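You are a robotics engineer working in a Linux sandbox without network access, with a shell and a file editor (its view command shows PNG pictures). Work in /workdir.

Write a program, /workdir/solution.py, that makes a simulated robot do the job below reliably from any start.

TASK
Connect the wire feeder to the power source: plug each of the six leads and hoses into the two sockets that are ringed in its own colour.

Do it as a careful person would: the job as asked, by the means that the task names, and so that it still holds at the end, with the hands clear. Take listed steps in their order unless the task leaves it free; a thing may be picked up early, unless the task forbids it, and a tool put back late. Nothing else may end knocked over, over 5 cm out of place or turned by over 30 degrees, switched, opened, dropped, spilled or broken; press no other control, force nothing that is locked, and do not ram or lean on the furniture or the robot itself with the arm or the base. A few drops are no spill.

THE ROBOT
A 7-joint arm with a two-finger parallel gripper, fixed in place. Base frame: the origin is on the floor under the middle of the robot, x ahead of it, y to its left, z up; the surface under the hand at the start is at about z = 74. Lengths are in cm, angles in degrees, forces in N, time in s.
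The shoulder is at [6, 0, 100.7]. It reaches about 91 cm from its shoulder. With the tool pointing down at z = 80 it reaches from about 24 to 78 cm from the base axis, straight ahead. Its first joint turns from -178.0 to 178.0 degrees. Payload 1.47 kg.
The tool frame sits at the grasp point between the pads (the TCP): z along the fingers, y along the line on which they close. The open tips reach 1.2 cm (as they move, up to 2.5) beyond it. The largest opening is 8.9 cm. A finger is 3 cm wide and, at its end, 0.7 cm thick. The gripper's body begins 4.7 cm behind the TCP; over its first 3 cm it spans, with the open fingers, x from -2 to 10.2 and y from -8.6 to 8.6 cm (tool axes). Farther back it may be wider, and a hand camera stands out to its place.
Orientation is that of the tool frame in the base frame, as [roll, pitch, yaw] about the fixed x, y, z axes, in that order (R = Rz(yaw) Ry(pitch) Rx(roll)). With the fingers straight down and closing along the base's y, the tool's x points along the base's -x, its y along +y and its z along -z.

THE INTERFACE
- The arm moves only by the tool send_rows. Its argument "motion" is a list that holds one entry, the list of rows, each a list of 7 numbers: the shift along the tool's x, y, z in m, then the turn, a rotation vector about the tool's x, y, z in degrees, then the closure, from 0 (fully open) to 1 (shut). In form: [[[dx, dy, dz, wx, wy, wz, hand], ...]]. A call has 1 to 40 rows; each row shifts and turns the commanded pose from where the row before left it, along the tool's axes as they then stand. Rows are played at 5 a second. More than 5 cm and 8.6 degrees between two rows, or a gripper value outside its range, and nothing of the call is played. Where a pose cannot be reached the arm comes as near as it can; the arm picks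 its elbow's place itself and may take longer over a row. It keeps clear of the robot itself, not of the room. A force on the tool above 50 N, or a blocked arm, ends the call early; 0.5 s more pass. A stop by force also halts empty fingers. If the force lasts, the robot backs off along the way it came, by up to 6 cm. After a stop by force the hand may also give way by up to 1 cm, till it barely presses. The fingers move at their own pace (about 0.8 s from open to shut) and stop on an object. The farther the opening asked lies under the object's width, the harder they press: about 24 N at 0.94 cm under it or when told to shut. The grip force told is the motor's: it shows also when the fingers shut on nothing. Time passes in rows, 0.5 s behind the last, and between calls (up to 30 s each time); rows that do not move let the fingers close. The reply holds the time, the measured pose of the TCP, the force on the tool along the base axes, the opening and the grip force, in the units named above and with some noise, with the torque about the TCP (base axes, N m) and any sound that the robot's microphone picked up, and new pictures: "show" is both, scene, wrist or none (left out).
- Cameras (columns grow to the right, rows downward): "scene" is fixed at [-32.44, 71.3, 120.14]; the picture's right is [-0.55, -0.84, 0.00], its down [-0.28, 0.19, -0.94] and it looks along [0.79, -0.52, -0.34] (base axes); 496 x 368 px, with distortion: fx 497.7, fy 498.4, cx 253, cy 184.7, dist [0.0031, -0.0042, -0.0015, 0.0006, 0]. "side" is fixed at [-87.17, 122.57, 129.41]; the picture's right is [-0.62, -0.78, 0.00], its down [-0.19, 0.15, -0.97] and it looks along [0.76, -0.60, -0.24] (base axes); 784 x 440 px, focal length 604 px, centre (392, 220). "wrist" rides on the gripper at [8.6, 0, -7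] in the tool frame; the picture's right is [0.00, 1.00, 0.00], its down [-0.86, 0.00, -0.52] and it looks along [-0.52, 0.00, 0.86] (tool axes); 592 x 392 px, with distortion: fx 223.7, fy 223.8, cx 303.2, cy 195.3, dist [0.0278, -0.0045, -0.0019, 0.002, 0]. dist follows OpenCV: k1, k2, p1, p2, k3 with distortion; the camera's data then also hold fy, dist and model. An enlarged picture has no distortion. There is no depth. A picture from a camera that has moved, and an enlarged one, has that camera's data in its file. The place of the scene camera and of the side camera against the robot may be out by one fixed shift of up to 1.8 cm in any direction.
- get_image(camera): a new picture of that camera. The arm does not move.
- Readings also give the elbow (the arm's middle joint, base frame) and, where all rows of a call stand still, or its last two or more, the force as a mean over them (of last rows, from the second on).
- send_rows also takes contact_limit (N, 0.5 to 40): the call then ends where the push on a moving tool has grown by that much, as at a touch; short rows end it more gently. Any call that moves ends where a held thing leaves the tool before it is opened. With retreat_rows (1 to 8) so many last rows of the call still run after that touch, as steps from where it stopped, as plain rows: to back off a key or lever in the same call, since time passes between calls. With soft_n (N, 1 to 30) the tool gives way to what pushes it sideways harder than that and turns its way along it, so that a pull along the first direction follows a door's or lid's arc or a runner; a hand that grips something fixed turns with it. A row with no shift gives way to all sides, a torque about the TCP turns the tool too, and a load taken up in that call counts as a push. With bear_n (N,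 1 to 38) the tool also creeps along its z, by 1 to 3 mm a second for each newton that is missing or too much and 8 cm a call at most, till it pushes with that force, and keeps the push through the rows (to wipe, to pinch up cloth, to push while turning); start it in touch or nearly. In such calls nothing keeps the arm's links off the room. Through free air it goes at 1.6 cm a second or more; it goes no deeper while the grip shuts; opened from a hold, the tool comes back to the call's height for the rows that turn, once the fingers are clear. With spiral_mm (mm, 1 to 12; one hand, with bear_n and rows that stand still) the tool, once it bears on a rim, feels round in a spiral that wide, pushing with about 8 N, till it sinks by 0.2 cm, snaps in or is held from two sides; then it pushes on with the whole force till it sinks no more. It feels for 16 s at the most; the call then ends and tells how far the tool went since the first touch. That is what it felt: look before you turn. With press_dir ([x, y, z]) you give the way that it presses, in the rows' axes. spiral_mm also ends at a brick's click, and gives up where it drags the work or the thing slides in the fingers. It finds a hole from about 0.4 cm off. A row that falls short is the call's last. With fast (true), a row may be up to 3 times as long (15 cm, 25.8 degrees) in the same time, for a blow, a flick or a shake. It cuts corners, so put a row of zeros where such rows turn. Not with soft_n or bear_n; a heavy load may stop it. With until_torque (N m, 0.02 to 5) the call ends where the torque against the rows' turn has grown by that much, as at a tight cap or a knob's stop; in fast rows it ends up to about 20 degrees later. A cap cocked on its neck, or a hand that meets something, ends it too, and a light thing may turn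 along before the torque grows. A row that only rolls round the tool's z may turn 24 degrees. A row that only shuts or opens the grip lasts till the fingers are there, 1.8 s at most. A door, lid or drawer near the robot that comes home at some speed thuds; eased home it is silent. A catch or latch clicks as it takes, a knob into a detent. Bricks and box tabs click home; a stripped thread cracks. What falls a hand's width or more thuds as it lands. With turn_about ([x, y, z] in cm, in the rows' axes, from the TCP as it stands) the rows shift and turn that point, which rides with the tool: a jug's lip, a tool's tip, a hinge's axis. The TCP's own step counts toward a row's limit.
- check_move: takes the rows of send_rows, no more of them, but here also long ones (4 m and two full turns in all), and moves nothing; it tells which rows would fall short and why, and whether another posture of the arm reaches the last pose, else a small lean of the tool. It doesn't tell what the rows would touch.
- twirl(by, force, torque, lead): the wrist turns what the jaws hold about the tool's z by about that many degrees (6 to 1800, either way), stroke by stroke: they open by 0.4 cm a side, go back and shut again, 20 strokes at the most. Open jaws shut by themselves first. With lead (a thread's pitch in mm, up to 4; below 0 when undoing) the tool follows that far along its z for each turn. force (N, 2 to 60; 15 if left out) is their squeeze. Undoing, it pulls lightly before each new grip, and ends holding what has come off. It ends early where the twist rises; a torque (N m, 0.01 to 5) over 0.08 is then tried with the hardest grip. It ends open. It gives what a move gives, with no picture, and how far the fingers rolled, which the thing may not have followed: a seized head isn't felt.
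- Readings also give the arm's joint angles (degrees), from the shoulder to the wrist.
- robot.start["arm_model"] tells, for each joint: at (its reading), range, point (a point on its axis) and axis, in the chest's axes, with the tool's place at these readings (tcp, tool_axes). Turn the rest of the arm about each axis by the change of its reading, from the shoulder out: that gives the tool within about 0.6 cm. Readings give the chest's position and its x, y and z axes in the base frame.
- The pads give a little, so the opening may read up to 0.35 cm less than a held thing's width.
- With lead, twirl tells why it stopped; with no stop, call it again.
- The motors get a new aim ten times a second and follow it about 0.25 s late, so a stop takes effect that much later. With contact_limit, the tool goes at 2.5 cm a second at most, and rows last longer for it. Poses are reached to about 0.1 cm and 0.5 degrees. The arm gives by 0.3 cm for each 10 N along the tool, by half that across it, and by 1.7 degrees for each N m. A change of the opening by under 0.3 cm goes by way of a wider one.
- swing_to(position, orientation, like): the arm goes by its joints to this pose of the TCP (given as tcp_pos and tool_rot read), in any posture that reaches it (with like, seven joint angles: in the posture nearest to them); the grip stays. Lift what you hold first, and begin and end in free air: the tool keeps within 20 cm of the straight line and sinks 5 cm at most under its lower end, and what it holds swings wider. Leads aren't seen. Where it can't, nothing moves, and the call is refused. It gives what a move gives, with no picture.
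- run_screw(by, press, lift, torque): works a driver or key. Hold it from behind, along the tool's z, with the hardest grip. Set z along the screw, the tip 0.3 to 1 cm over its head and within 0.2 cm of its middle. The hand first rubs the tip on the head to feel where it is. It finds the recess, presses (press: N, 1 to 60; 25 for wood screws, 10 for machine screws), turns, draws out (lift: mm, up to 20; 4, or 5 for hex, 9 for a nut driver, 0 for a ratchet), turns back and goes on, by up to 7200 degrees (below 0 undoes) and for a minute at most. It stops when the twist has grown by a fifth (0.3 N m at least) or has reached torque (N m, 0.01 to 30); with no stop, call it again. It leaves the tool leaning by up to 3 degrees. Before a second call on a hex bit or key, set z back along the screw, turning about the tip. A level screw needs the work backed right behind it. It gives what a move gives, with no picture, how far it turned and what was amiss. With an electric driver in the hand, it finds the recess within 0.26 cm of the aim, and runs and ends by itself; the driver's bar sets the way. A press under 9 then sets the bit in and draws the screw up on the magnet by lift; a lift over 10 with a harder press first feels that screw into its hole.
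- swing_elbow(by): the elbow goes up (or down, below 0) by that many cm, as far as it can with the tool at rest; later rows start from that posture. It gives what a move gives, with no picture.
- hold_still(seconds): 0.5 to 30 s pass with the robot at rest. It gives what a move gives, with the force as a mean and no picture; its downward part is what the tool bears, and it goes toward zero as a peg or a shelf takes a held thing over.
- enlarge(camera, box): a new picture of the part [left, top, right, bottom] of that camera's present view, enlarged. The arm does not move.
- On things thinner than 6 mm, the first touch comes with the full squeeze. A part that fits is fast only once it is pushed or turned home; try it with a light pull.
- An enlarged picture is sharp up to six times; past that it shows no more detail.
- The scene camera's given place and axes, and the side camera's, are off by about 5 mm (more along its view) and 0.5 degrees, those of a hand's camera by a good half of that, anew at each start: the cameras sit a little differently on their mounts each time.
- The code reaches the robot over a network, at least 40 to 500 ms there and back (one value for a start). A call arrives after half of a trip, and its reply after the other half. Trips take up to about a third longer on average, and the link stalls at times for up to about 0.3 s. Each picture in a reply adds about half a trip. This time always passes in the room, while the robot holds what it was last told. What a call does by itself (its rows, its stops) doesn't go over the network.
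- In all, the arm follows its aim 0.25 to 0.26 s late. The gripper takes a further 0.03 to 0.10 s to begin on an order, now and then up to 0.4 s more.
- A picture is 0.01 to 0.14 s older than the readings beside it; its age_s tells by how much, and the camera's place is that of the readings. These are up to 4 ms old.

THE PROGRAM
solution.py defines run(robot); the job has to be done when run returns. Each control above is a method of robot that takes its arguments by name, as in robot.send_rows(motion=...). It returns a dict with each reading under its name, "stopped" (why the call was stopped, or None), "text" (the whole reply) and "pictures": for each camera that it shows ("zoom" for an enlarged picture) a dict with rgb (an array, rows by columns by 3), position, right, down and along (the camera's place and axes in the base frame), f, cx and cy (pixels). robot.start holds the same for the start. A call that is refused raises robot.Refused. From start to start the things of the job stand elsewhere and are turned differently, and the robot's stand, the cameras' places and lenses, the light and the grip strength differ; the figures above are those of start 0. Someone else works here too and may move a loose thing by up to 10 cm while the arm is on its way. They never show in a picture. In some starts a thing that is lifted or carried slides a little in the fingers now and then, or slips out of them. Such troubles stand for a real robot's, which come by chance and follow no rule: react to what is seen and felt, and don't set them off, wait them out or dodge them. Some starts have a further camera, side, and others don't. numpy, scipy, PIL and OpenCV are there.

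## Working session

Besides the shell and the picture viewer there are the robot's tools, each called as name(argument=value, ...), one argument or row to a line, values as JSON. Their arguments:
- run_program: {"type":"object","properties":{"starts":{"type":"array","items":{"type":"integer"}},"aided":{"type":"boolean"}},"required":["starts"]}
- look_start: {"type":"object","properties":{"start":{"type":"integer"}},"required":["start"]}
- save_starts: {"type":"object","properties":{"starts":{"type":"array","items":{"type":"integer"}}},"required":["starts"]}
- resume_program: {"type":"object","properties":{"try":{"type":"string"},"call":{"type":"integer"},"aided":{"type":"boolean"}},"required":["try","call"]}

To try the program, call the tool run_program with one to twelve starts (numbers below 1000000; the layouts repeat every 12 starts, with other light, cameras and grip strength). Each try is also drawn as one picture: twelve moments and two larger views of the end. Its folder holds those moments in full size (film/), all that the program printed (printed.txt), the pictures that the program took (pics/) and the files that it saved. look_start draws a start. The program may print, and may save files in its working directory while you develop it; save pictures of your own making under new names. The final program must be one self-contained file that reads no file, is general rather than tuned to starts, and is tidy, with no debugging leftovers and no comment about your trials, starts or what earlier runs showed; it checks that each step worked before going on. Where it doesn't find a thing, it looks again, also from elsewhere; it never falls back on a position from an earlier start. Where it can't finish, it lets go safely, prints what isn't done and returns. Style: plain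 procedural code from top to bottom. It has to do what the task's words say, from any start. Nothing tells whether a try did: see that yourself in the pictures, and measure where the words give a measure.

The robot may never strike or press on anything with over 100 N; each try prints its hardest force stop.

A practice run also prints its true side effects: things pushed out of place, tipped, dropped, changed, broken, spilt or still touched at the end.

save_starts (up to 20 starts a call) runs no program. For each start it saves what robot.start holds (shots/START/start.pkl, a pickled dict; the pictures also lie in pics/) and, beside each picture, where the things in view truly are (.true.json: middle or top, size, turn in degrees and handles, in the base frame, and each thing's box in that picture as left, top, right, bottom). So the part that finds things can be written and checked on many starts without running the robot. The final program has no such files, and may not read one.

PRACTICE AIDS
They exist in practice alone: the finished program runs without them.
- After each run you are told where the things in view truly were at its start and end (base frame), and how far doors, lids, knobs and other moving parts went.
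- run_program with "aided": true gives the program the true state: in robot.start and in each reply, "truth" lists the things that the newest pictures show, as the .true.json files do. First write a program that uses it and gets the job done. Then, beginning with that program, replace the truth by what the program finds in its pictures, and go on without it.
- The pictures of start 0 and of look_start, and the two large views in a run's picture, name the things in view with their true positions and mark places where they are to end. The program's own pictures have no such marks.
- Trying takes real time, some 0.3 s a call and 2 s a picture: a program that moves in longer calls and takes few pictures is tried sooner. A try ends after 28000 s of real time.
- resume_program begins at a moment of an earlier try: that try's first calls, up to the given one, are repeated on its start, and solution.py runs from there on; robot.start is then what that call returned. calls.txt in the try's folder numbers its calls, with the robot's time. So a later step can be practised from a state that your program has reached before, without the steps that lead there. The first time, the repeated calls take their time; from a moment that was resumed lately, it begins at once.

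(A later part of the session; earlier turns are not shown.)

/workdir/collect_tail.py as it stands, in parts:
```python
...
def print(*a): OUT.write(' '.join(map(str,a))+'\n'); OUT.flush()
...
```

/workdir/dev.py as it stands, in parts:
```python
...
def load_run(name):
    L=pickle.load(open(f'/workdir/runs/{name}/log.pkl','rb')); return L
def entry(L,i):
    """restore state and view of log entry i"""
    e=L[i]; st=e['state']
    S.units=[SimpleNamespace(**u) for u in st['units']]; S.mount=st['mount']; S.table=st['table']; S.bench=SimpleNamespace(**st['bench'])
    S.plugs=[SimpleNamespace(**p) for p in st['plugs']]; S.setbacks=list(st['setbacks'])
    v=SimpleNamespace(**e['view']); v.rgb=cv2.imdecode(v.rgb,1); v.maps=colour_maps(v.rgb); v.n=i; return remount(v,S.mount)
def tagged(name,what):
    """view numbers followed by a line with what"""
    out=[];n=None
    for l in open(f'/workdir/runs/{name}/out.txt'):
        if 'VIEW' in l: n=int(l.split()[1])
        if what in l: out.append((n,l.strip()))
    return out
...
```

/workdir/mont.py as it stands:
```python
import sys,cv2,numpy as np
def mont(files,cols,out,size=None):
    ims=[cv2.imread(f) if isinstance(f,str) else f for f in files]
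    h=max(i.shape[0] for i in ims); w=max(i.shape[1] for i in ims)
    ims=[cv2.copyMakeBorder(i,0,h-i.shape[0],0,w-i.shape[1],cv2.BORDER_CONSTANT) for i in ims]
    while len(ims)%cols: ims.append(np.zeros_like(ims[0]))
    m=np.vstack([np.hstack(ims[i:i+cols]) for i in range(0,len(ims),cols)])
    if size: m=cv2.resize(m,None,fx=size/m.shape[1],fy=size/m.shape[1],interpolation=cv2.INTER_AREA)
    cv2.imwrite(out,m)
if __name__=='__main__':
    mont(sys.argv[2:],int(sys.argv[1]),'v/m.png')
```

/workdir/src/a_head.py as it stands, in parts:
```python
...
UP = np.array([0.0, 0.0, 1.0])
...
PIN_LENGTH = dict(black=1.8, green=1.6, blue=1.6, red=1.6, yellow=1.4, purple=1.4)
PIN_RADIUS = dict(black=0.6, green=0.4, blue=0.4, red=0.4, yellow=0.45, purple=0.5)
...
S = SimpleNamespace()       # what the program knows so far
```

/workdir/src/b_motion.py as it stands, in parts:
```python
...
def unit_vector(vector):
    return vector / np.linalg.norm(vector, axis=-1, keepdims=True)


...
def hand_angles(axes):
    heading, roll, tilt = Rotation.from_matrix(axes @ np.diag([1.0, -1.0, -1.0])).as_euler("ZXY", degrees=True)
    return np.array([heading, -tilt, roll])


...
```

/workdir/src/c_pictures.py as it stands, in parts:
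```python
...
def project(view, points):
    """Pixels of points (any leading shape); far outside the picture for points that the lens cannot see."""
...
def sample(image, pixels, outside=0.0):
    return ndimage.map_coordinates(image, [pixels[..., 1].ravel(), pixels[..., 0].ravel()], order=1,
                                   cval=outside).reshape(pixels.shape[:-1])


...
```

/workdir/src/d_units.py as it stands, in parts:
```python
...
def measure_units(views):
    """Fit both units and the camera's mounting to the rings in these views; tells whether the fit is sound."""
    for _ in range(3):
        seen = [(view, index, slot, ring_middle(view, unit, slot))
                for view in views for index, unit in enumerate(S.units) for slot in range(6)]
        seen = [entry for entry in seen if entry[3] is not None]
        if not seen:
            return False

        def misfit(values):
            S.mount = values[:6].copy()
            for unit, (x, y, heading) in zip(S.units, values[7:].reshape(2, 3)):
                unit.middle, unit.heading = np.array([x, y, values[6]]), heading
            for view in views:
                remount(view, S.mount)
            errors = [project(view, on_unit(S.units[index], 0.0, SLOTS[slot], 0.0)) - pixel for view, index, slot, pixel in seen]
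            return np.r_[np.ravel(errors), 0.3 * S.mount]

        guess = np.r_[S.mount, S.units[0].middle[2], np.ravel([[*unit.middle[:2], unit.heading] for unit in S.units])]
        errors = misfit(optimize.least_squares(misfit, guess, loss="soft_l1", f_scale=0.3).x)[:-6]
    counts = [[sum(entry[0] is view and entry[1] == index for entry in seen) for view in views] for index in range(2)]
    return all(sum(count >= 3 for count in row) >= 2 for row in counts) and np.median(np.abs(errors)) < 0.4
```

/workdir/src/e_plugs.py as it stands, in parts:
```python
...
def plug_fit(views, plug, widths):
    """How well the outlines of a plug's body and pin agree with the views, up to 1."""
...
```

View /workdir/v/m.png

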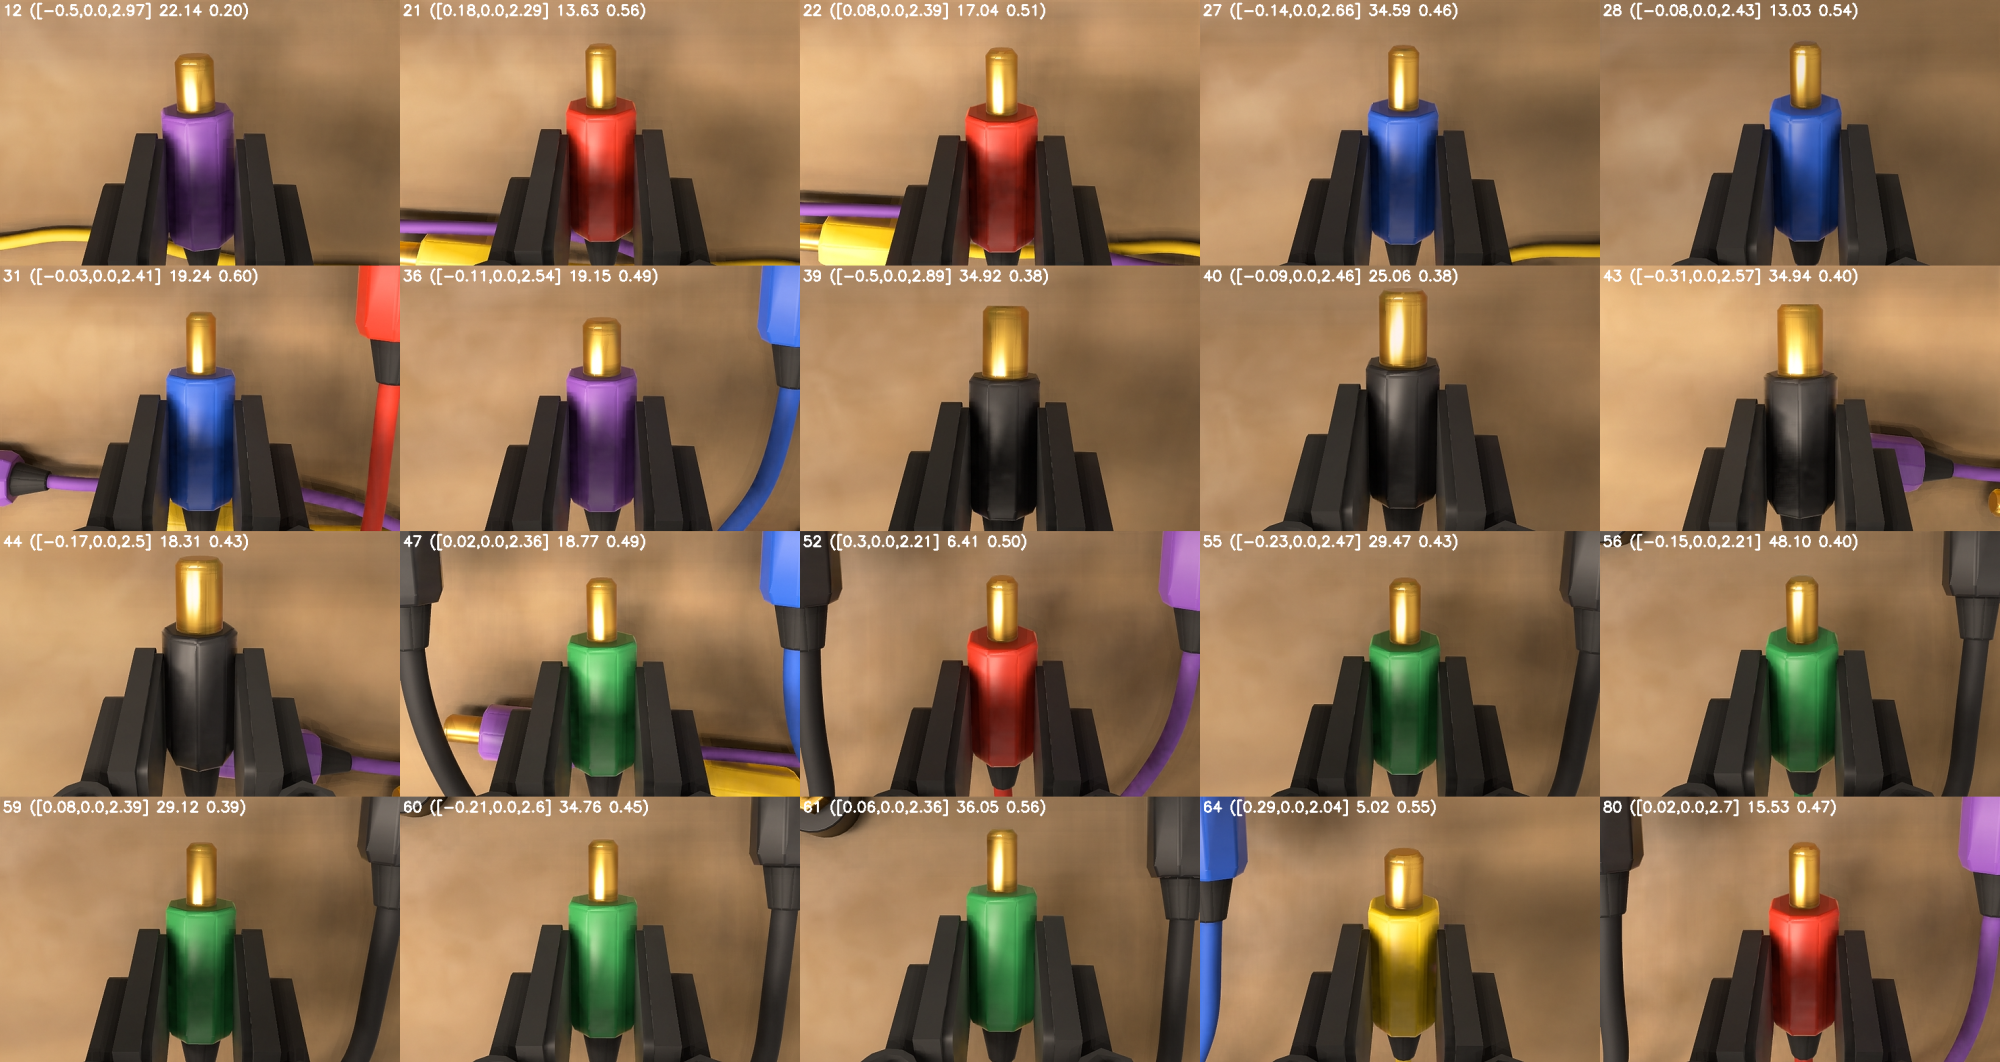

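```bash
cd /workdir && cat > t5.py <<'E'
from dev import *
name='011_start2'; L=load_run(name); T=tagged(name,'held_plug')
for n,l in T[:34]:
    v=entry(L,n); p,R=v.hand
    c=[t for t in L[n]['truth'] if 'plug' in t['name']]
    t=min(c,key=lambda t:np.linalg.norm(np.array(t['centre'])-p))
    if n==T[1][0]: print(t, v.lens)
    print(n,t['name'],np.round((np.array(t['centre'])-p)@R,2),t.get('tilt'),t.get('yaw'),np.round(hand_angles(R),1),l[12:])
ims=[]
for n in (21,31,39,64):
    v=entry(L,n); ims.append(cv2.resize(v.rgb[20:392,200:400,::-1],None,fx=2.5,fy=2.5,interpolation=cv2.INTER_CUBIC))
mont(ims,4,'v/m.png')
E
python3 t5.py
```

```text
12 yellow plug [ -5.56 -17.13   4.85] 90 -2.0 [ 0.1 20.   0. ] ([-0.5,0.0,2.97] 22.14 0.20)
{'name': 'red plug', 'centre': [64.0, 2.2, 78.4], 'size': [1.8, 1.8, 6.4], 'yaw': -90.0, 'tilt': 94, 'foot_top_z': [77.3, 79.6]} [[675.4   0.  313.7]
 [  0.  675.4 121.8]
 [  0.    0.    1. ]]
21 red plug [0.35 0.01 2.5 ] 94 -90.0 [-0.3 20.4  0. ] ([0.18,0.0,2.29] 13.63 0.56)
22 red plug [ 0.35 -0.04  2.49] 89 -90.0 [-0.2 13.9  0.1] ([0.08,0.0,2.39] 17.04 0.51)
27 blue plug [ 0.29 -0.04  2.54] 94 80.0 [-9.2 19.9  0. ] ([-0.14,0.0,2.66] 34.59 0.46)
28 blue plug [0.36 0.   2.4 ] 111 81.0 [-9.1 34.4 -0.2] ([-0.08,0.0,2.43] 13.03 0.54)
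31 blue plug [ 0.31 -0.04  2.53] 89 -90.0 [-0.1 20.1  0.2] ([-0.03,0.0,2.41] 19.24 0.60)
36 blue plug [4.38 5.1  4.13] 90 81.0 [-8.9 20.1  0.1] ([-0.11,0.0,2.54] 19.15 0.49)
39 black plug [0.5  0.03 2.49] 86 80.0 [-9.3 20.4  0.2] ([-0.5,0.0,2.89] 34.92 0.38)
40 black plug [ 0.47 -0.03  2.36] 106 81.0 [-9.2 34.8  0.2] ([-0.09,0.0,2.46] 25.06 0.38)
43 black plug [0.55 0.05 2.36] 85 -87.0 [ 0.3 20.2 -0.4] ([-0.31,0.0,2.57] 34.94 0.40)
44 black plug [ 0.5  -0.02  2.3 ] 107 -98.0 [-0.1 34.8 -0.3] ([-0.17,0.0,2.5] 18.31 0.43)
47 green plug [ 0.38 -0.01  2.36] 92 -91.0 [-0.3 20.  -0.2] ([0.02,0.0,2.36] 18.77 0.49)
52 red plug [ 0.48 -0.07  2.46] 100 81.0 [-9.1 19.6  0.1] ([0.3,0.0,2.21] 6.41 0.50)
55 green plug [ 0.2  -0.04  2.32] 97 88.0 [-9.  20.  -0.2] ([-0.23,0.0,2.47] 29.47 0.43)
56 green plug [ 0.17 -0.01  2.27] 110 100.0 [-9.1 29.5 -0.2] ([-0.15,0.0,2.21] 48.10 0.40)
59 green plug [ 0.34 -0.02  2.46] 89 80.0 [-9.  19.7  0.2] ([0.08,0.0,2.39] 29.12 0.39)
60 green plug [0.37 0.01 2.51] 97 88.0 [-9.2 29.1  0.2] ([-0.21,0.0,2.6] 34.76 0.45)
61 green plug [ 0.37 -0.03  2.49] 104 95.0 [-8.9 35.3  0.1] ([0.06,0.0,2.36] 36.05 0.56)
64 yellow plug [0.18 0.02 2.41] 98 81.0 [-9.2 20.1  0.3] ([0.29,0.0,2.04] 5.02 0.55)
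80 red plug [ 0.39 -0.04  2.61] 99 89.0 [-9.3 19.9  0.2] ([0.02,0.0,2.7] 15.53 0.47)
85 yellow plug [ 0.32 -0.03  2.34] 102 -90.0 [ 0.  20.1 -0.2] ([0.39,0.0,2.05] 3.14 0.63)
88 red plug [  4.72 -10.05   3.7 ] 90 -90.0 [-0.2 19.7 -0.2] ([0.22,0.0,2.18] 19.19 0.51)
91 yellow plug [ 0.2  -0.01  2.64] 96 80.0 [-9.5 20.3 -0.1] ([0.04,0.0,2.49] 12.55 0.53)
100 yellow plug [ 0.12 -0.01  2.52] 93 -90.0 [-0.2 20.   0.1] ([0.14,0.0,2.21] 11.17 0.58)
103 yellow plug [0.18 0.01 2.76] 92 -92.0 [-0.1 20.1  0.1] ([0.23,0.0,2.35] 10.21 0.58)
114 yellow plug [ 0.41 -0.03  1.9 ] 88 -88.0 [-0.3 20.3 -0.2] ([0.35,0.0,1.68] 15.56 0.60)
115 yellow plug [0.45 0.05 1.91] 84 -84.0 [-0.1 15.8  0.2] ([0.31,0.0,1.72] 16.22 0.51)
116 yellow plug [0.45 0.01 1.94] 84 -84.0 [-0.  15.9 -0.1] ([0.28,0.0,1.8] 18.52 0.49)
124 yellow plug [0.05 0.06 2.61] 93 83.0 [-9.2 20.  -0.1] ([-0.22,0.0,2.69] 20.84 0.44)
125 yellow plug [ 0.05 -0.01  2.49] 99 89.0 [-9.4 21.1 -0.1] ([-0.06,0.0,2.36] 10.62 0.55)
128 yellow plug [ 0.19 -0.03  2.71] 95 85.0 [-9.2 19.8  0.1] ([0.01,0.0,2.71] 18.89 0.48)
156 green plug [ 0.41 -0.01  2.3 ] 93 174.0 [-9.1 19.6 -0.2] ([-0.01,0.0,2.37] 24.74 0.40)
157 green plug [0.39 0.04 2.34] 98 173.0 [-9.2 24.5  0. ] ([0.02,0.0,2.32] 34.90 0.45)
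158 green plug [ 0.31 -0.03  2.29] 109 172.0 [-8.9 35.6  0. ] ([-0.0,0.0,2.33] 17.66 0.54)
```

View /workdir/v/m.png

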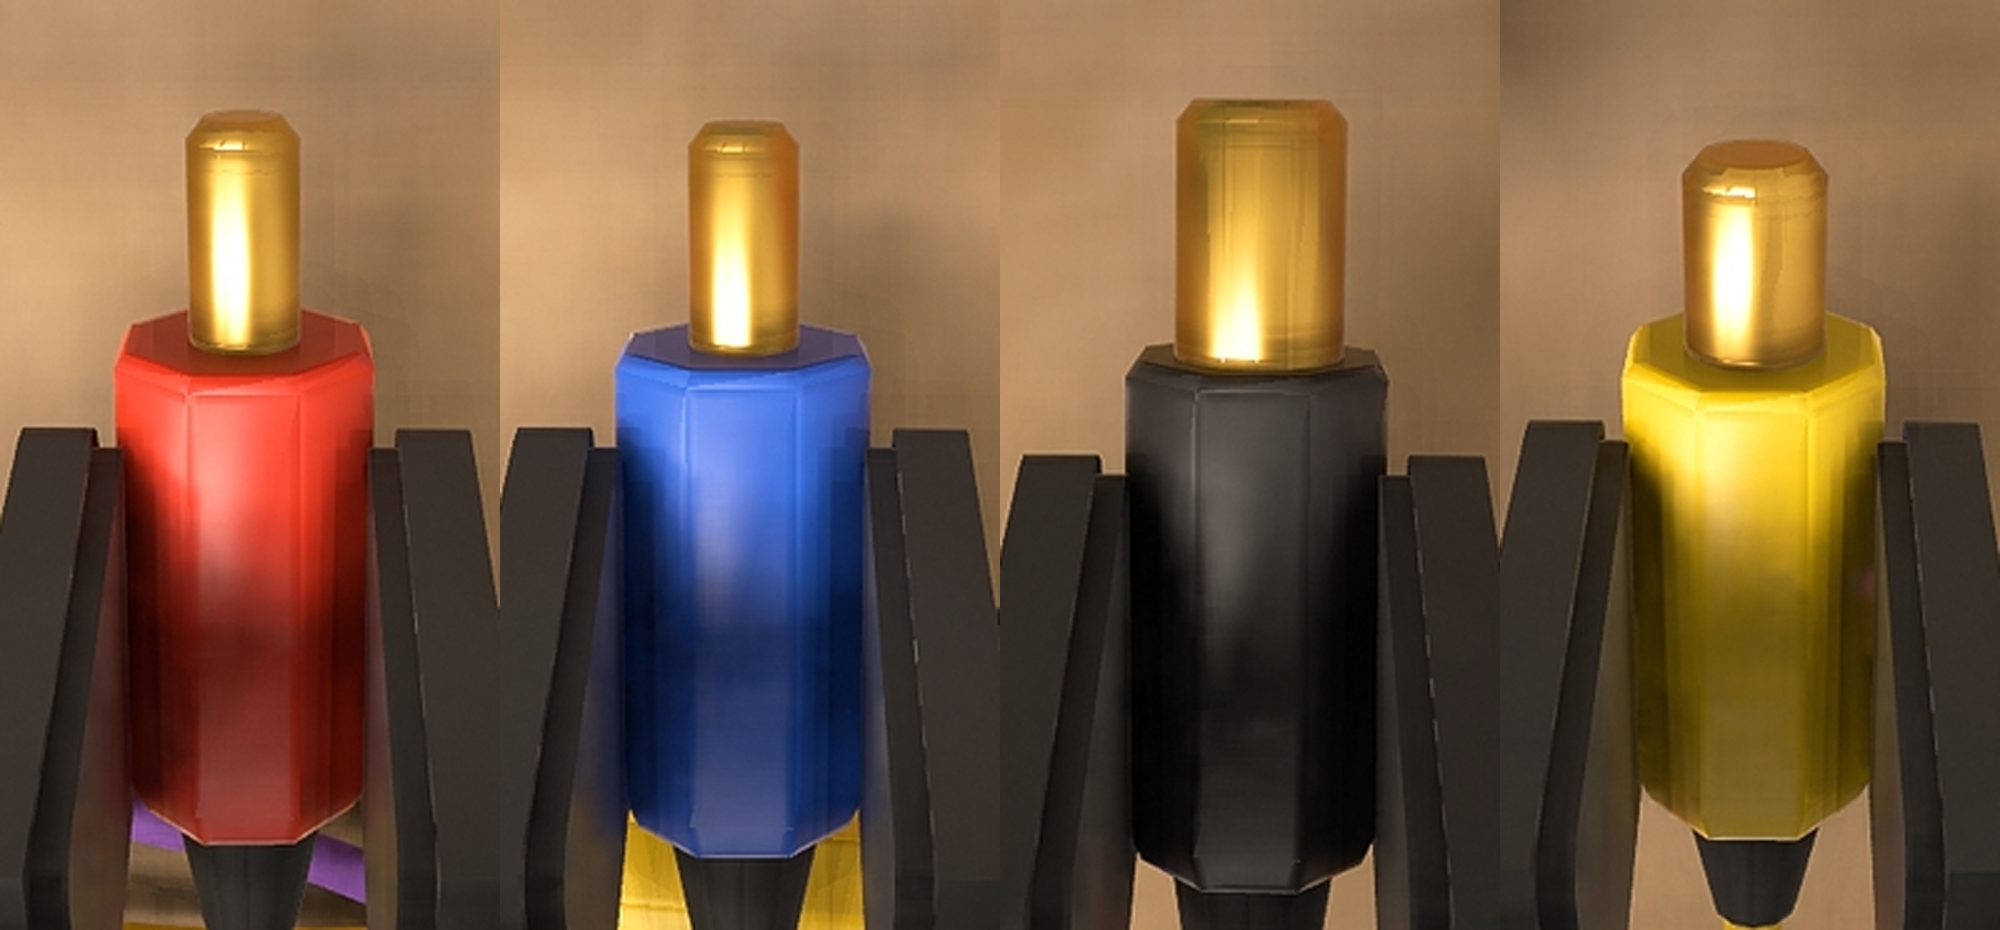

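```bash
cd /workdir && cat > exp1.py <<'E'
from dev import *
CH=0.1; PCH=0.12; HL=1.8; BR=0.9; PL=dict(PIN_LENGTH); PR=dict(PIN_RADIUS)
def plug_outlines(view, plug, roll):
    side = unit_vector(np.cross(UP, plug.axis))
    corner, pin, tip = BR / np.cos(np.pi / 8.0), PR[plug.colour], HL + PL[plug.colour]
    outlines = []
    for count, sections in ((8, ((-HL, corner - CH), (CH - HL, corner), (HL - CH, corner), (HL, corner - CH))),
                            (24, ((HL, pin), (tip - PCH, pin), (tip, pin - PCH)))):
        around = roll + (np.arange(count)[:, None] + 0.5) * 2.0 * np.pi / count
        spokes = np.cos(around) * side + np.sin(around) * np.cross(plug.axis, side)
        pixels = project(view, np.vstack([plug.middle + along * plug.axis + radius * spokes for along, radius in sections]))
        outlines.append(pixels[cv2.convexHull(pixels.astype(np.float32), returnPoints=False)[:, 0]])
    return outlines
def normals_of(outline):
    return unit_vector((np.roll(outline, -1, axis=0) - outline)[:, ::-1] * [1.0, -1.0])
def outside_of(outline, pixels):
    return np.max(np.sum((pixels[:, None] - outline) * normals_of(outline), axis=-1), axis=1)
def edges_near(image, outline, reach, spacing=3.0):
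    lengths = np.r_[0.0, np.cumsum(np.linalg.norm(np.roll(outline, -1, axis=0) - outline, axis=1))]
    marks = np.arange(0.0, lengths[-1], spacing)
    side = np.searchsorted(lengths, marks, side="right") - 1
    normals = normals_of(outline)[side]
    points = outline[side] + (marks - lengths[side])[:, None] * normals[:, ::-1] * [-1.0, 1.0]
    offsets = np.arange(-reach, reach + 0.1, 0.25)
    def colour_at(shift):
        px = points[:, None] + (offsets + shift)[:, None] * normals[:, None]
        return np.stack([sample(image[..., c], px, np.nan) for c in range(3)], axis=-1)
    steps = np.nan_to_num(np.linalg.norm(colour_at(1.0) - colour_at(-1.0), axis=-1))
    best = np.argmax(steps * np.exp(-0.5 * (offsets / reach) ** 2), axis=1)
    return points + offsets[best, None] * normals, steps[np.arange(len(best)), best]
def fit_held(view, colour, middle, lean, draw=False):
    position, axes = view.hand
    image = cv2.GaussianBlur(np.sqrt(view.rgb.astype(np.float32) / 255.0), (0, 0), 0.8)
    def posed(v):
        angle = np.radians(lean + 20.0 * v[2])
        return SimpleNamespace(colour=colour, middle=position + axes @ (middle + [v[0], v[3], v[1]]), axis=axes @ unit_vector(np.array([np.cos(angle), v[4], np.sin(angle)])))
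    values = np.zeros(6)
    ax=np.array([np.cos(np.radians(lean)),np.sin(np.radians(lean))])
    sc=[plug_fit([view],posed(np.r_[s*ax,0,0,0,0]),np.array([0.06,0.2])) for s in np.arange(-1.2,1.21,0.1)]
    values[:2]=np.arange(-1.2,1.21,0.1)[np.argmax(sc)]*ax
    px=view.lens[0,0]/12.0
    for reach in (0.2,0.12,0.07,0.045,0.045):
        outlines = plug_outlines(view, posed(values), values[5])
        found=[edges_near(image,o,reach*px) for o in outlines]
        keep=[(found[0][1]>0.04)&(outside_of(outlines[1],found[0][0])>3.0),found[1][1]>0.04]
        pts=[f[0][k] for f,k in zip(found,keep)]
        def res(v):
            return np.r_[np.concatenate([outside_of(o,p) for o,p in zip(plug_outlines(view,posed(v),v[5]),pts)]), v*[1,1,1,3,10,1]]
        r=optimize.least_squares(res,values,loss='cauchy',f_scale=max(0.6,reach*px/6),diff_step=None,x_scale=1.0,max_nfev=15,ftol=1e-3)
        values=r.x
    good=np.sum(np.abs(r.fun[:-6])<1.0)/sum(len(f[0]) for f in found)
    im=None
    if draw:
        k=3; im=cv2.resize(view.rgb[:,:,::-1],None,fx=k,fy=k,interpolation=cv2.INTER_CUBIC)
        for o in plug_outlines(view,posed(values),values[5]): cv2.polylines(im,[np.int32(np.round(((o+.5)*k-.5)*16))],True,(255,255,255),1,cv2.LINE_AA,4)
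        for p in np.vstack(pts): cv2.circle(im,tuple(np.int32(np.round((p+.5)*k-.5)).tolist()),2,(255,0,255),-1)
        im=im[20*k:,215*k:380*k]
    return middle+[values[0],values[3],values[1]], lean+20*values[2], good, np.degrees(values[5]), im
if __name__=='__main__':
    name='011_start2'; L=load_run(name); T=tagged(name,'held_plug'); ims=[]
    for n,l in T:
        v=entry(L,n); p,R=v.hand
        t=min([t for t in L[n]['truth'] if 'plug' in t['name']],key=lambda t:np.linalg.norm(np.array(t['centre'])-p))
        c=t['name'].split()[0] if np.linalg.norm(np.array(t['centre'])-p)<4 else 'purple'
        t0=time.time(); m,lean,good,roll,im=fit_held(v,c,np.array([0.15,0,2.3]),20.0,n in (21,31,39,64))
        if im is not None: ims.append(im)
        ax=np.array([np.cos(np.radians(lean)),0,np.sin(np.radians(lean))])
        e=m+ax*(PIN_LENGTH[c]-1.2)/2-(np.array(t['centre'])-p)@R
        lt=hand_angles(R)[1]-(t['tilt']-90)
        print(n,c,'err along %.2f side %.2f down %.2f lean %.1f (true %.1f) good %.2f roll %.0f  %.2fs'%(e@ax,e[1],e@[-ax[2],0,ax[0]],lean-lt,lt,good,roll,time.time()-t0))
    mont(ims,4,'v/m.png')
E
python3 exp1.py
```

```text
12 purple err along 4.54 side 17.08 down -3.98 lean -0.6 (true 20.0) good 0.80 roll 10  0.12s
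21 red err along -0.06 side -0.01 down -0.12 lean 3.6 (true 16.4) good 0.32 roll -0  0.08s
22 red err along -0.05 side 0.04 down -0.11 lean 5.1 (true 14.9) good 0.56 roll -0  0.07s
27 blue err along -0.01 side 0.04 down -0.18 lean 4.1 (true 15.9) good 0.29 roll 0  0.07s
28 blue err along -0.16 side -0.01 down 0.10 lean 0.7 (true 13.4) good 0.66 roll -3  0.11s
31 blue err along -0.14 side 0.02 down -0.01 lean 1.5 (true 21.1) good 0.87 roll -1  0.12s
36 purple err along -4.50 side -5.10 down -0.27 lean -0.1 (true 20.1) good 0.43 roll 0  0.08s
39 black err along -0.11 side 0.01 down -0.03 lean 0.6 (true 24.4) good 0.65 roll -2  0.16s
40 black err along -0.02 side 0.03 down 0.05 lean 1.2 (true 18.8) good 0.34 roll 0  0.08s
43 black err along -0.11 side -0.06 down -0.00 lean 0.3 (true 25.2) good 0.81 roll 3  0.18s
44 black err along -0.12 side 0.05 down -0.02 lean 0.4 (true 17.8) good 0.78 roll 3  0.22s
47 green err along -0.10 side -0.00 down 0.02 lean 2.5 (true 18.0) good 0.79 roll 1  0.14s
52 red err along -0.17 side 0.06 down 0.15 lean 2.4 (true 9.6) good 0.64 roll -2  0.13s
55 green err along -0.10 side 0.06 down 0.14 lean 2.6 (true 13.0) good 0.73 roll 1  0.11s
56 green err along -0.17 side 0.02 down 0.18 lean 2.4 (true 9.5) good 0.80 roll 1  0.11s
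59 green err along -0.03 side 0.02 down -0.08 lean -0.7 (true 20.7) good 0.49 roll 0  0.08s
60 green err along -0.08 side -0.01 down -0.12 lean -2.1 (true 22.1) good 0.48 roll 0  0.07s
61 green err along -0.08 side 0.03 down -0.11 lean -1.3 (true 21.3) good 0.57 roll 0  0.08s
64 yellow err along 0.04 side -0.02 down -0.09 lean 7.9 (true 12.1) good 0.39 roll -0  0.08s
80 red err along -0.06 side 0.03 down -0.04 lean 1.3 (true 10.9) good 0.74 roll 1  0.12s
85 yellow err along 0.01 side 0.07 down -0.07 lean -0.9 (true 8.1) good 0.59 roll -4  0.14s
88 purple err along -4.67 side 10.05 down 0.24 lean 0.3 (true 19.7) good 0.53 roll 0  0.08s
91 yellow err along -0.12 side 0.03 down -0.03 lean 1.4 (true 14.3) good 0.57 roll -3  0.12s
100 yellow err along 0.05 side 0.01 down -0.22 lean 3.0 (true 17.0) good 0.47 roll 0  0.08s
103 yellow err along 0.10 side 0.01 down -0.42 lean -8.3 (true 18.1) good 0.65 roll -3  0.13s
114 yellow err along -0.27 side 0.05 down 0.42 lean 3.4 (true 22.3) good 0.62 roll -12  0.12s
115 yellow err along -0.33 side -0.02 down 0.45 lean 3.1 (true 21.8) good 0.61 roll -7  0.11s
116 yellow err along -0.25 side 0.05 down 0.18 lean -0.8 (true 21.9) good 0.59 roll -4  0.12s
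124 yellow err along 0.09 side -0.06 down -0.32 lean 3.0 (true 17.0) good 0.27 roll 0  0.08s
125 yellow err along -0.10 side 0.06 down 0.03 lean 1.3 (true 12.1) good 0.63 roll -4  0.15s
128 yellow err along -0.02 side 0.10 down -0.08 lean 1.0 (true 14.8) good 0.60 roll -3  0.13s
156 green err along -0.12 side 0.04 down 0.02 lean 1.9 (true 16.6) good 0.79 roll -1  0.12s
157 green err along -0.13 side -0.02 down 0.01 lean 0.9 (true 16.5) good 0.67 roll -2  0.12s
158 green err along -0.05 side 0.04 down 0.08 lean 0.8 (true 16.6) good 0.72 roll 3  0.11s
```

View /workdir/v/m.png

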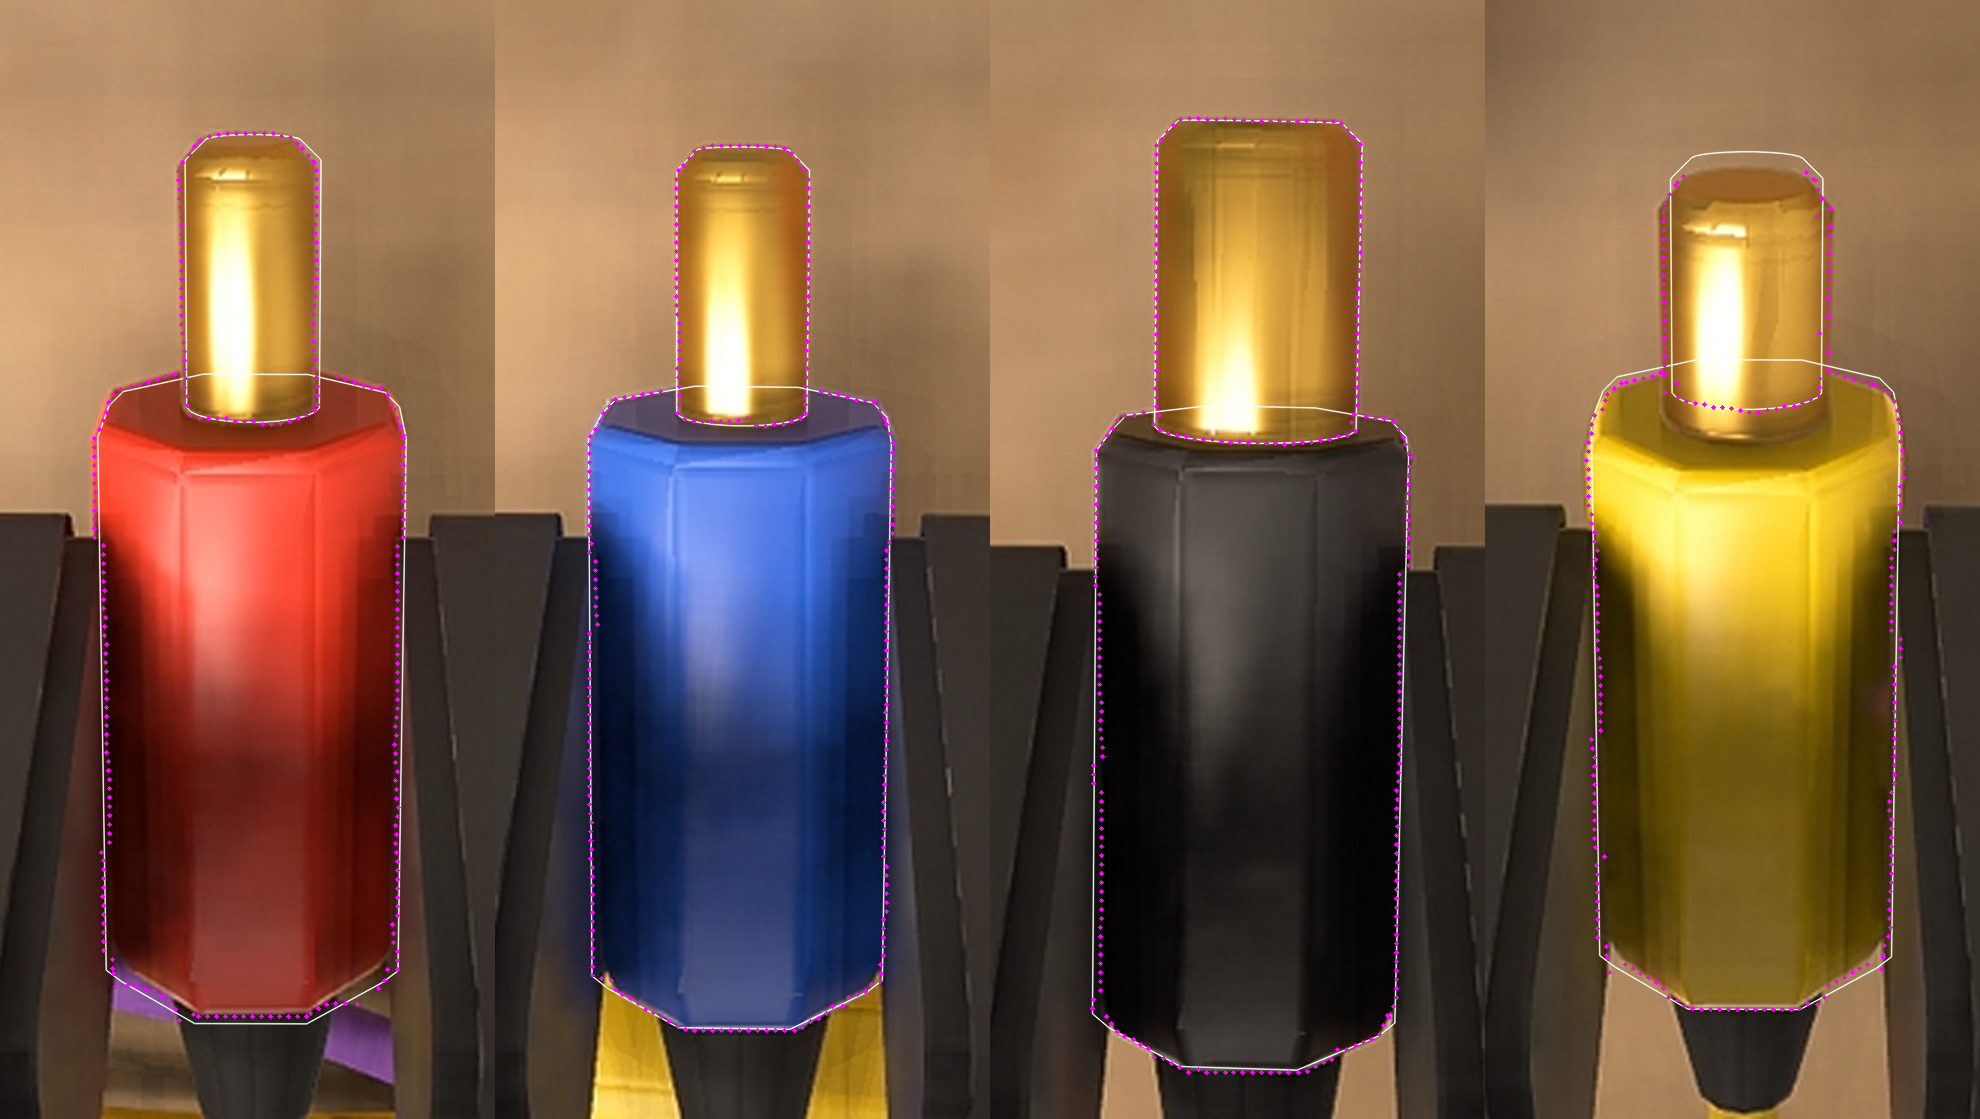

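```bash
cd /workdir && python3 - <<'E'
s=open('exp1.py').read()
a=s.index("        r=optimize.least_squares"); b=s.index("    im=None")
s=s[:a]+'''        for _ in range(3):
            e=res(values); J=np.stack([(res(values+1e-3*d)-e)/1e-3 for d in np.eye(len(values))],axis=1)
            w=1.0/np.sqrt(1.0+(e/max(0.6,reach*px/4))**2); w[-6:]=1
            values=values-np.linalg.lstsq(J*w[:,None],e*w,rcond=None)[0]
    good=np.sum(np.abs(res(values)[:-6])<1.0)/sum(len(f[0]) for f in found)
    fit_held.last=(pts,posed(values),values[5])
'''+s[b:]
s=s.replace("v*[1,1,1,3,10,1]","v*[3,3,3,10,30,10]").replace("PR=dict(PIN_RADIUS)","PR=dict(PIN_RADIUS,yellow=0.5)").replace("(0.2,0.12,0.07,0.045,0.045)","(0.25,0.18,0.12,0.07,0.045,0.045)")
s=s.replace("        print(n,c,","        if c=='purple': e*=0\n        print(n,c,").replace("(21,31,39,64)","(21,103,114,64)")
open('exp1.py','w').write(s)
E
python3 exp1.py
```

```text
12 purple err along 0.00 side 0.00 down 0.00 lean -0.8 (true 20.0) good 0.76 roll 7  0.11s
21 red err along -0.07 side -0.04 down 0.05 lean 0.6 (true 16.4) good 0.70 roll -1  0.14s
22 red err along -0.08 side 0.04 down -0.02 lean 2.4 (true 14.9) good 0.74 roll -2  0.17s
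27 blue err along -0.09 side 0.08 down 0.00 lean 1.2 (true 15.9) good 0.61 roll -1  0.11s
28 blue err along -0.17 side -0.01 down 0.11 lean 1.0 (true 13.4) good 0.68 roll -2  0.10s
31 blue err along -0.14 side 0.02 down -0.02 lean 1.8 (true 21.1) good 0.87 roll -1  0.11s
36 purple err along 0.00 side -0.00 down 0.00 lean -0.8 (true 20.1) good 0.69 roll -1  0.10s
39 black err along -0.11 side 0.02 down -0.04 lean 0.5 (true 24.4) good 0.62 roll -2  0.11s
40 black err along -0.14 side 0.07 down 0.07 lean 1.6 (true 18.8) good 0.49 roll 0  0.11s
43 black err along -0.11 side -0.06 down 0.01 lean 1.0 (true 25.2) good 0.81 roll 3  0.11s
44 black err along -0.12 side 0.05 down -0.02 lean 0.4 (true 17.8) good 0.77 roll 3  0.11s
47 green err along -0.10 side 0.00 down 0.01 lean 2.1 (true 18.0) good 0.82 roll 1  0.11s
52 red err along -0.16 side 0.05 down 0.13 lean 2.0 (true 9.6) good 0.67 roll -1  0.10s
55 green err along -0.10 side 0.06 down 0.12 lean 2.3 (true 13.0) good 0.72 roll 0  0.10s
56 green err along -0.17 side 0.02 down 0.18 lean 2.4 (true 9.5) good 0.80 roll 1  0.10s
59 green err along -0.05 side 0.04 down 0.02 lean 1.8 (true 20.7) good 0.76 roll -0  0.10s
60 green err along -0.12 side 0.02 down 0.10 lean 1.3 (true 22.1) good 0.67 roll -1  0.10s
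61 green err along -0.13 side 0.05 down 0.08 lean 1.3 (true 21.3) good 0.72 roll 1  0.11s
64 yellow err along -0.07 side -0.02 down 0.04 lean 1.4 (true 12.1) good 0.65 roll 1  0.11s
80 red err along -0.06 side 0.04 down -0.02 lean 1.5 (true 10.9) good 0.73 roll 0  0.10s
85 yellow err along -0.07 side 0.05 down 0.07 lean 0.1 (true 8.1) good 0.74 roll 1  0.12s
88 purple err along 0.00 side 0.00 down 0.00 lean 0.3 (true 19.7) good 0.76 roll -1  0.12s
91 yellow err along -0.13 side 0.04 down 0.01 lean 1.2 (true 14.3) good 0.64 roll 0  0.11s
100 yellow err along -0.02 side 0.02 down -0.18 lean -3.6 (true 17.0) good 0.61 roll -1  0.10s
103 yellow err along -0.05 side -0.00 down -0.19 lean -4.1 (true 18.1) good 0.73 roll -1  0.11s
114 yellow err along -0.03 side 0.04 down -0.12 lean -4.2 (true 22.3) good 0.71 roll -1  0.11s
115 yellow err along -0.11 side -0.03 down -0.04 lean -3.3 (true 21.8) good 0.51 roll -1  0.10s
116 yellow err along -0.14 side 0.03 down -0.02 lean -2.9 (true 21.9) good 0.56 roll -1  0.10s
124 yellow err along -0.11 side 0.01 down 0.06 lean 1.3 (true 17.0) good 0.73 roll -2  0.11s
125 yellow err along -0.14 side 0.04 down 0.12 lean 2.5 (true 12.1) good 0.69 roll -2  0.10s
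128 yellow err along -0.03 side 0.07 down -0.05 lean 0.6 (true 14.8) good 0.74 roll 1  0.11s
156 green err along -0.12 side 0.05 down 0.04 lean 1.8 (true 16.6) good 0.77 roll -1  0.10s
157 green err along -0.14 side -0.02 down 0.04 lean 1.1 (true 16.5) good 0.65 roll -2  0.10s
158 green err along -0.05 side 0.04 down 0.08 lean 0.9 (true 16.6) good 0.74 roll 3  0.10s
```

View /workdir/v/m.png

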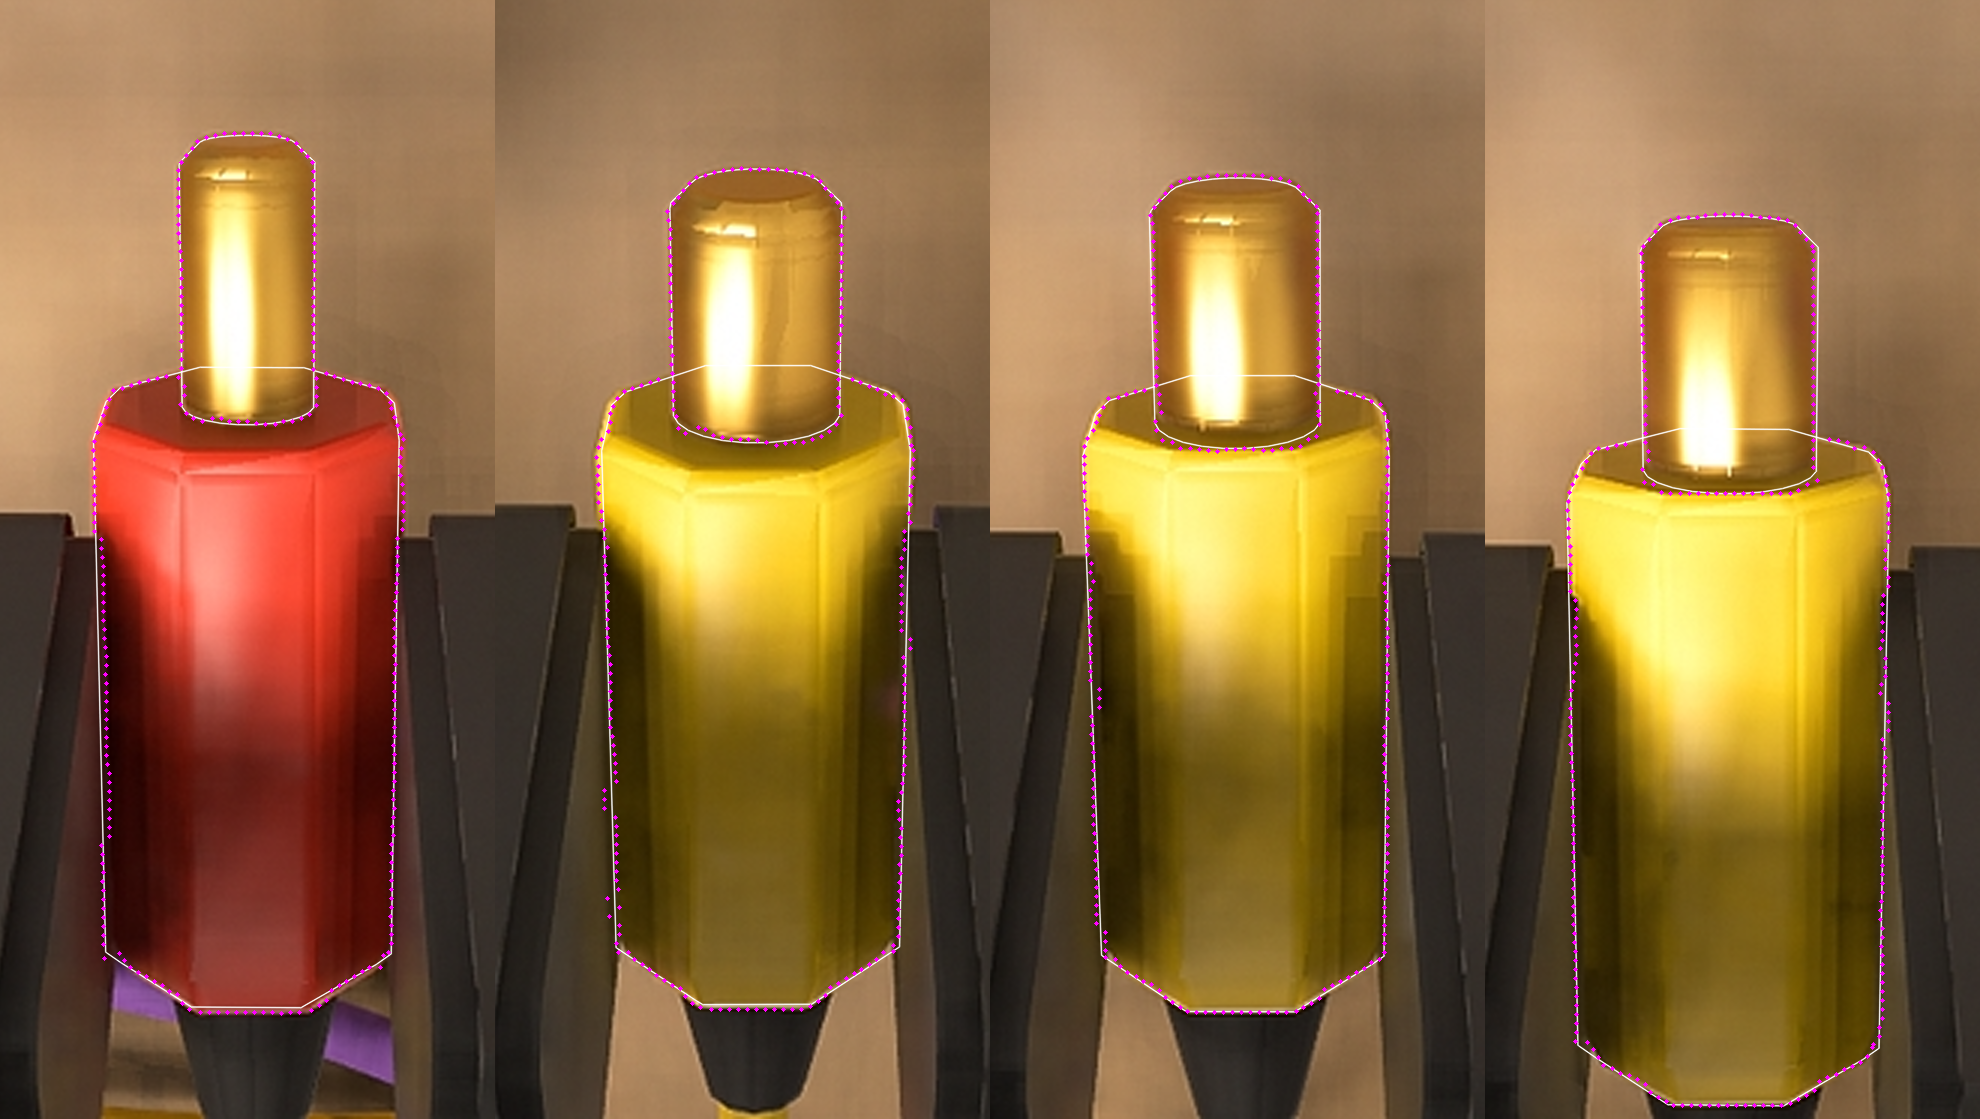

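```bash
cd /workdir && python3 - <<'E'
s=open('exp1.py').read()
s=s.replace("found[1][1]>0.04]","(found[1][1]>0.04)&((outside_of(outlines[0],found[1][0])>3.0)|(not OPT['nobase']))]")
s=s.replace("CH=0.1;","OPT=dict(nobase=True);CH=0.1;")
s=s[:s.index("if __name__")]
open('exp1.py','w').write(s)
E
cat > t6.py <<'E'
import exp1
from exp1 import *
name='011_start2'; L=load_run(name); T=tagged(name,'held_plug')
V=[entry(L,n) for n,l in T]
def ev(tag):
    E=[]
    for v in V:
        p,R=v.hand; n=v.n
        t=min([t for t in L[n]['truth'] if 'plug' in t['name']],key=lambda t:np.linalg.norm(np.array(t['centre'])-p))
        if np.linalg.norm(np.array(t['centre'])-p)>4: continue
        c=t['name'].split()[0]
        m,lean,good,roll,im=fit_held(v,c,np.array([0.15,0,2.3]),20.0)
        ax=np.array([np.cos(np.radians(lean)),0,np.sin(np.radians(lean))])
        e=m+ax*(PIN_LENGTH[c]-1.2)/2-(np.array(t['centre'])-p)@R
        dl=lean-hand_angles(R)[1]+(t['tilt']-90)
        E.append([e@ax,e[1],e@[-ax[2],0,ax[0]],dl,e@[-ax[2],0,ax[0]]+3.2*np.radians(dl),good])
    E=np.array(E); print(tag,'mean',np.round(E.mean(0),2),'sd',np.round(E.std(0),2),'max',np.round(np.abs(E).max(0),2))
ev('nobase')
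for ch in (0.07,0.13): exp1.CH=ch; ev('CH%.2f'%ch)
exp1.CH=0.1
for ch in (0.1,0.15): exp1.PCH=ch; ev('PCH%.2f'%ch)
exp1.PCH=0.12
exp1.BR=0.89; ev('BR.89')
exp1.BR=0.9;exp1.OPT['nobase']=False; ev('base')
print(S.mount)
E
python3 t6.py
```

```text
nobase mean [-0.12  0.02  0.05  1.16  0.11  0.64] sd [0.05 0.03 0.08 1.37 0.12 0.07] max [0.26 0.08 0.23 4.11 0.35 0.78]
CH0.07 mean [-0.13  0.03  0.08  0.79  0.13  0.64] sd [0.06 0.03 0.08 1.42 0.13 0.06] max [0.3  0.09 0.24 3.55 0.4  0.75]
CH0.13 mean [-0.1   0.02  0.01  1.73  0.11  0.63] sd [0.05 0.04 0.09 1.08 0.12 0.07] max [0.28 0.09 0.24 3.88 0.36 0.76]
PCH0.10 mean [-0.11  0.03  0.04  0.99  0.09  0.64] sd [0.04 0.03 0.08 1.14 0.12 0.07] max [0.19 0.08 0.2  3.09 0.33 0.76]
PCH0.15 mean [-0.11  0.03  0.04  1.67  0.13  0.65] sd [0.06 0.04 0.09 1.3  0.13 0.07] max [0.27 0.09 0.27 4.71 0.43 0.79]
BR.89 mean [-0.09  0.03 -0.    0.94  0.05  0.66] sd [0.04 0.03 0.07 1.2  0.12 0.05] max [0.17 0.09 0.2  2.66 0.34 0.78]
base mean [-0.1   0.02  0.02  0.58  0.05  0.7 ] sd [0.04 0.03 0.08 1.95 0.18 0.09] max [0.17 0.08 0.19 4.22 0.42 0.87]
[ 0.2522554   0.04229276 -0.16993     0.13059979 -0.14659204  0.10317962]
```

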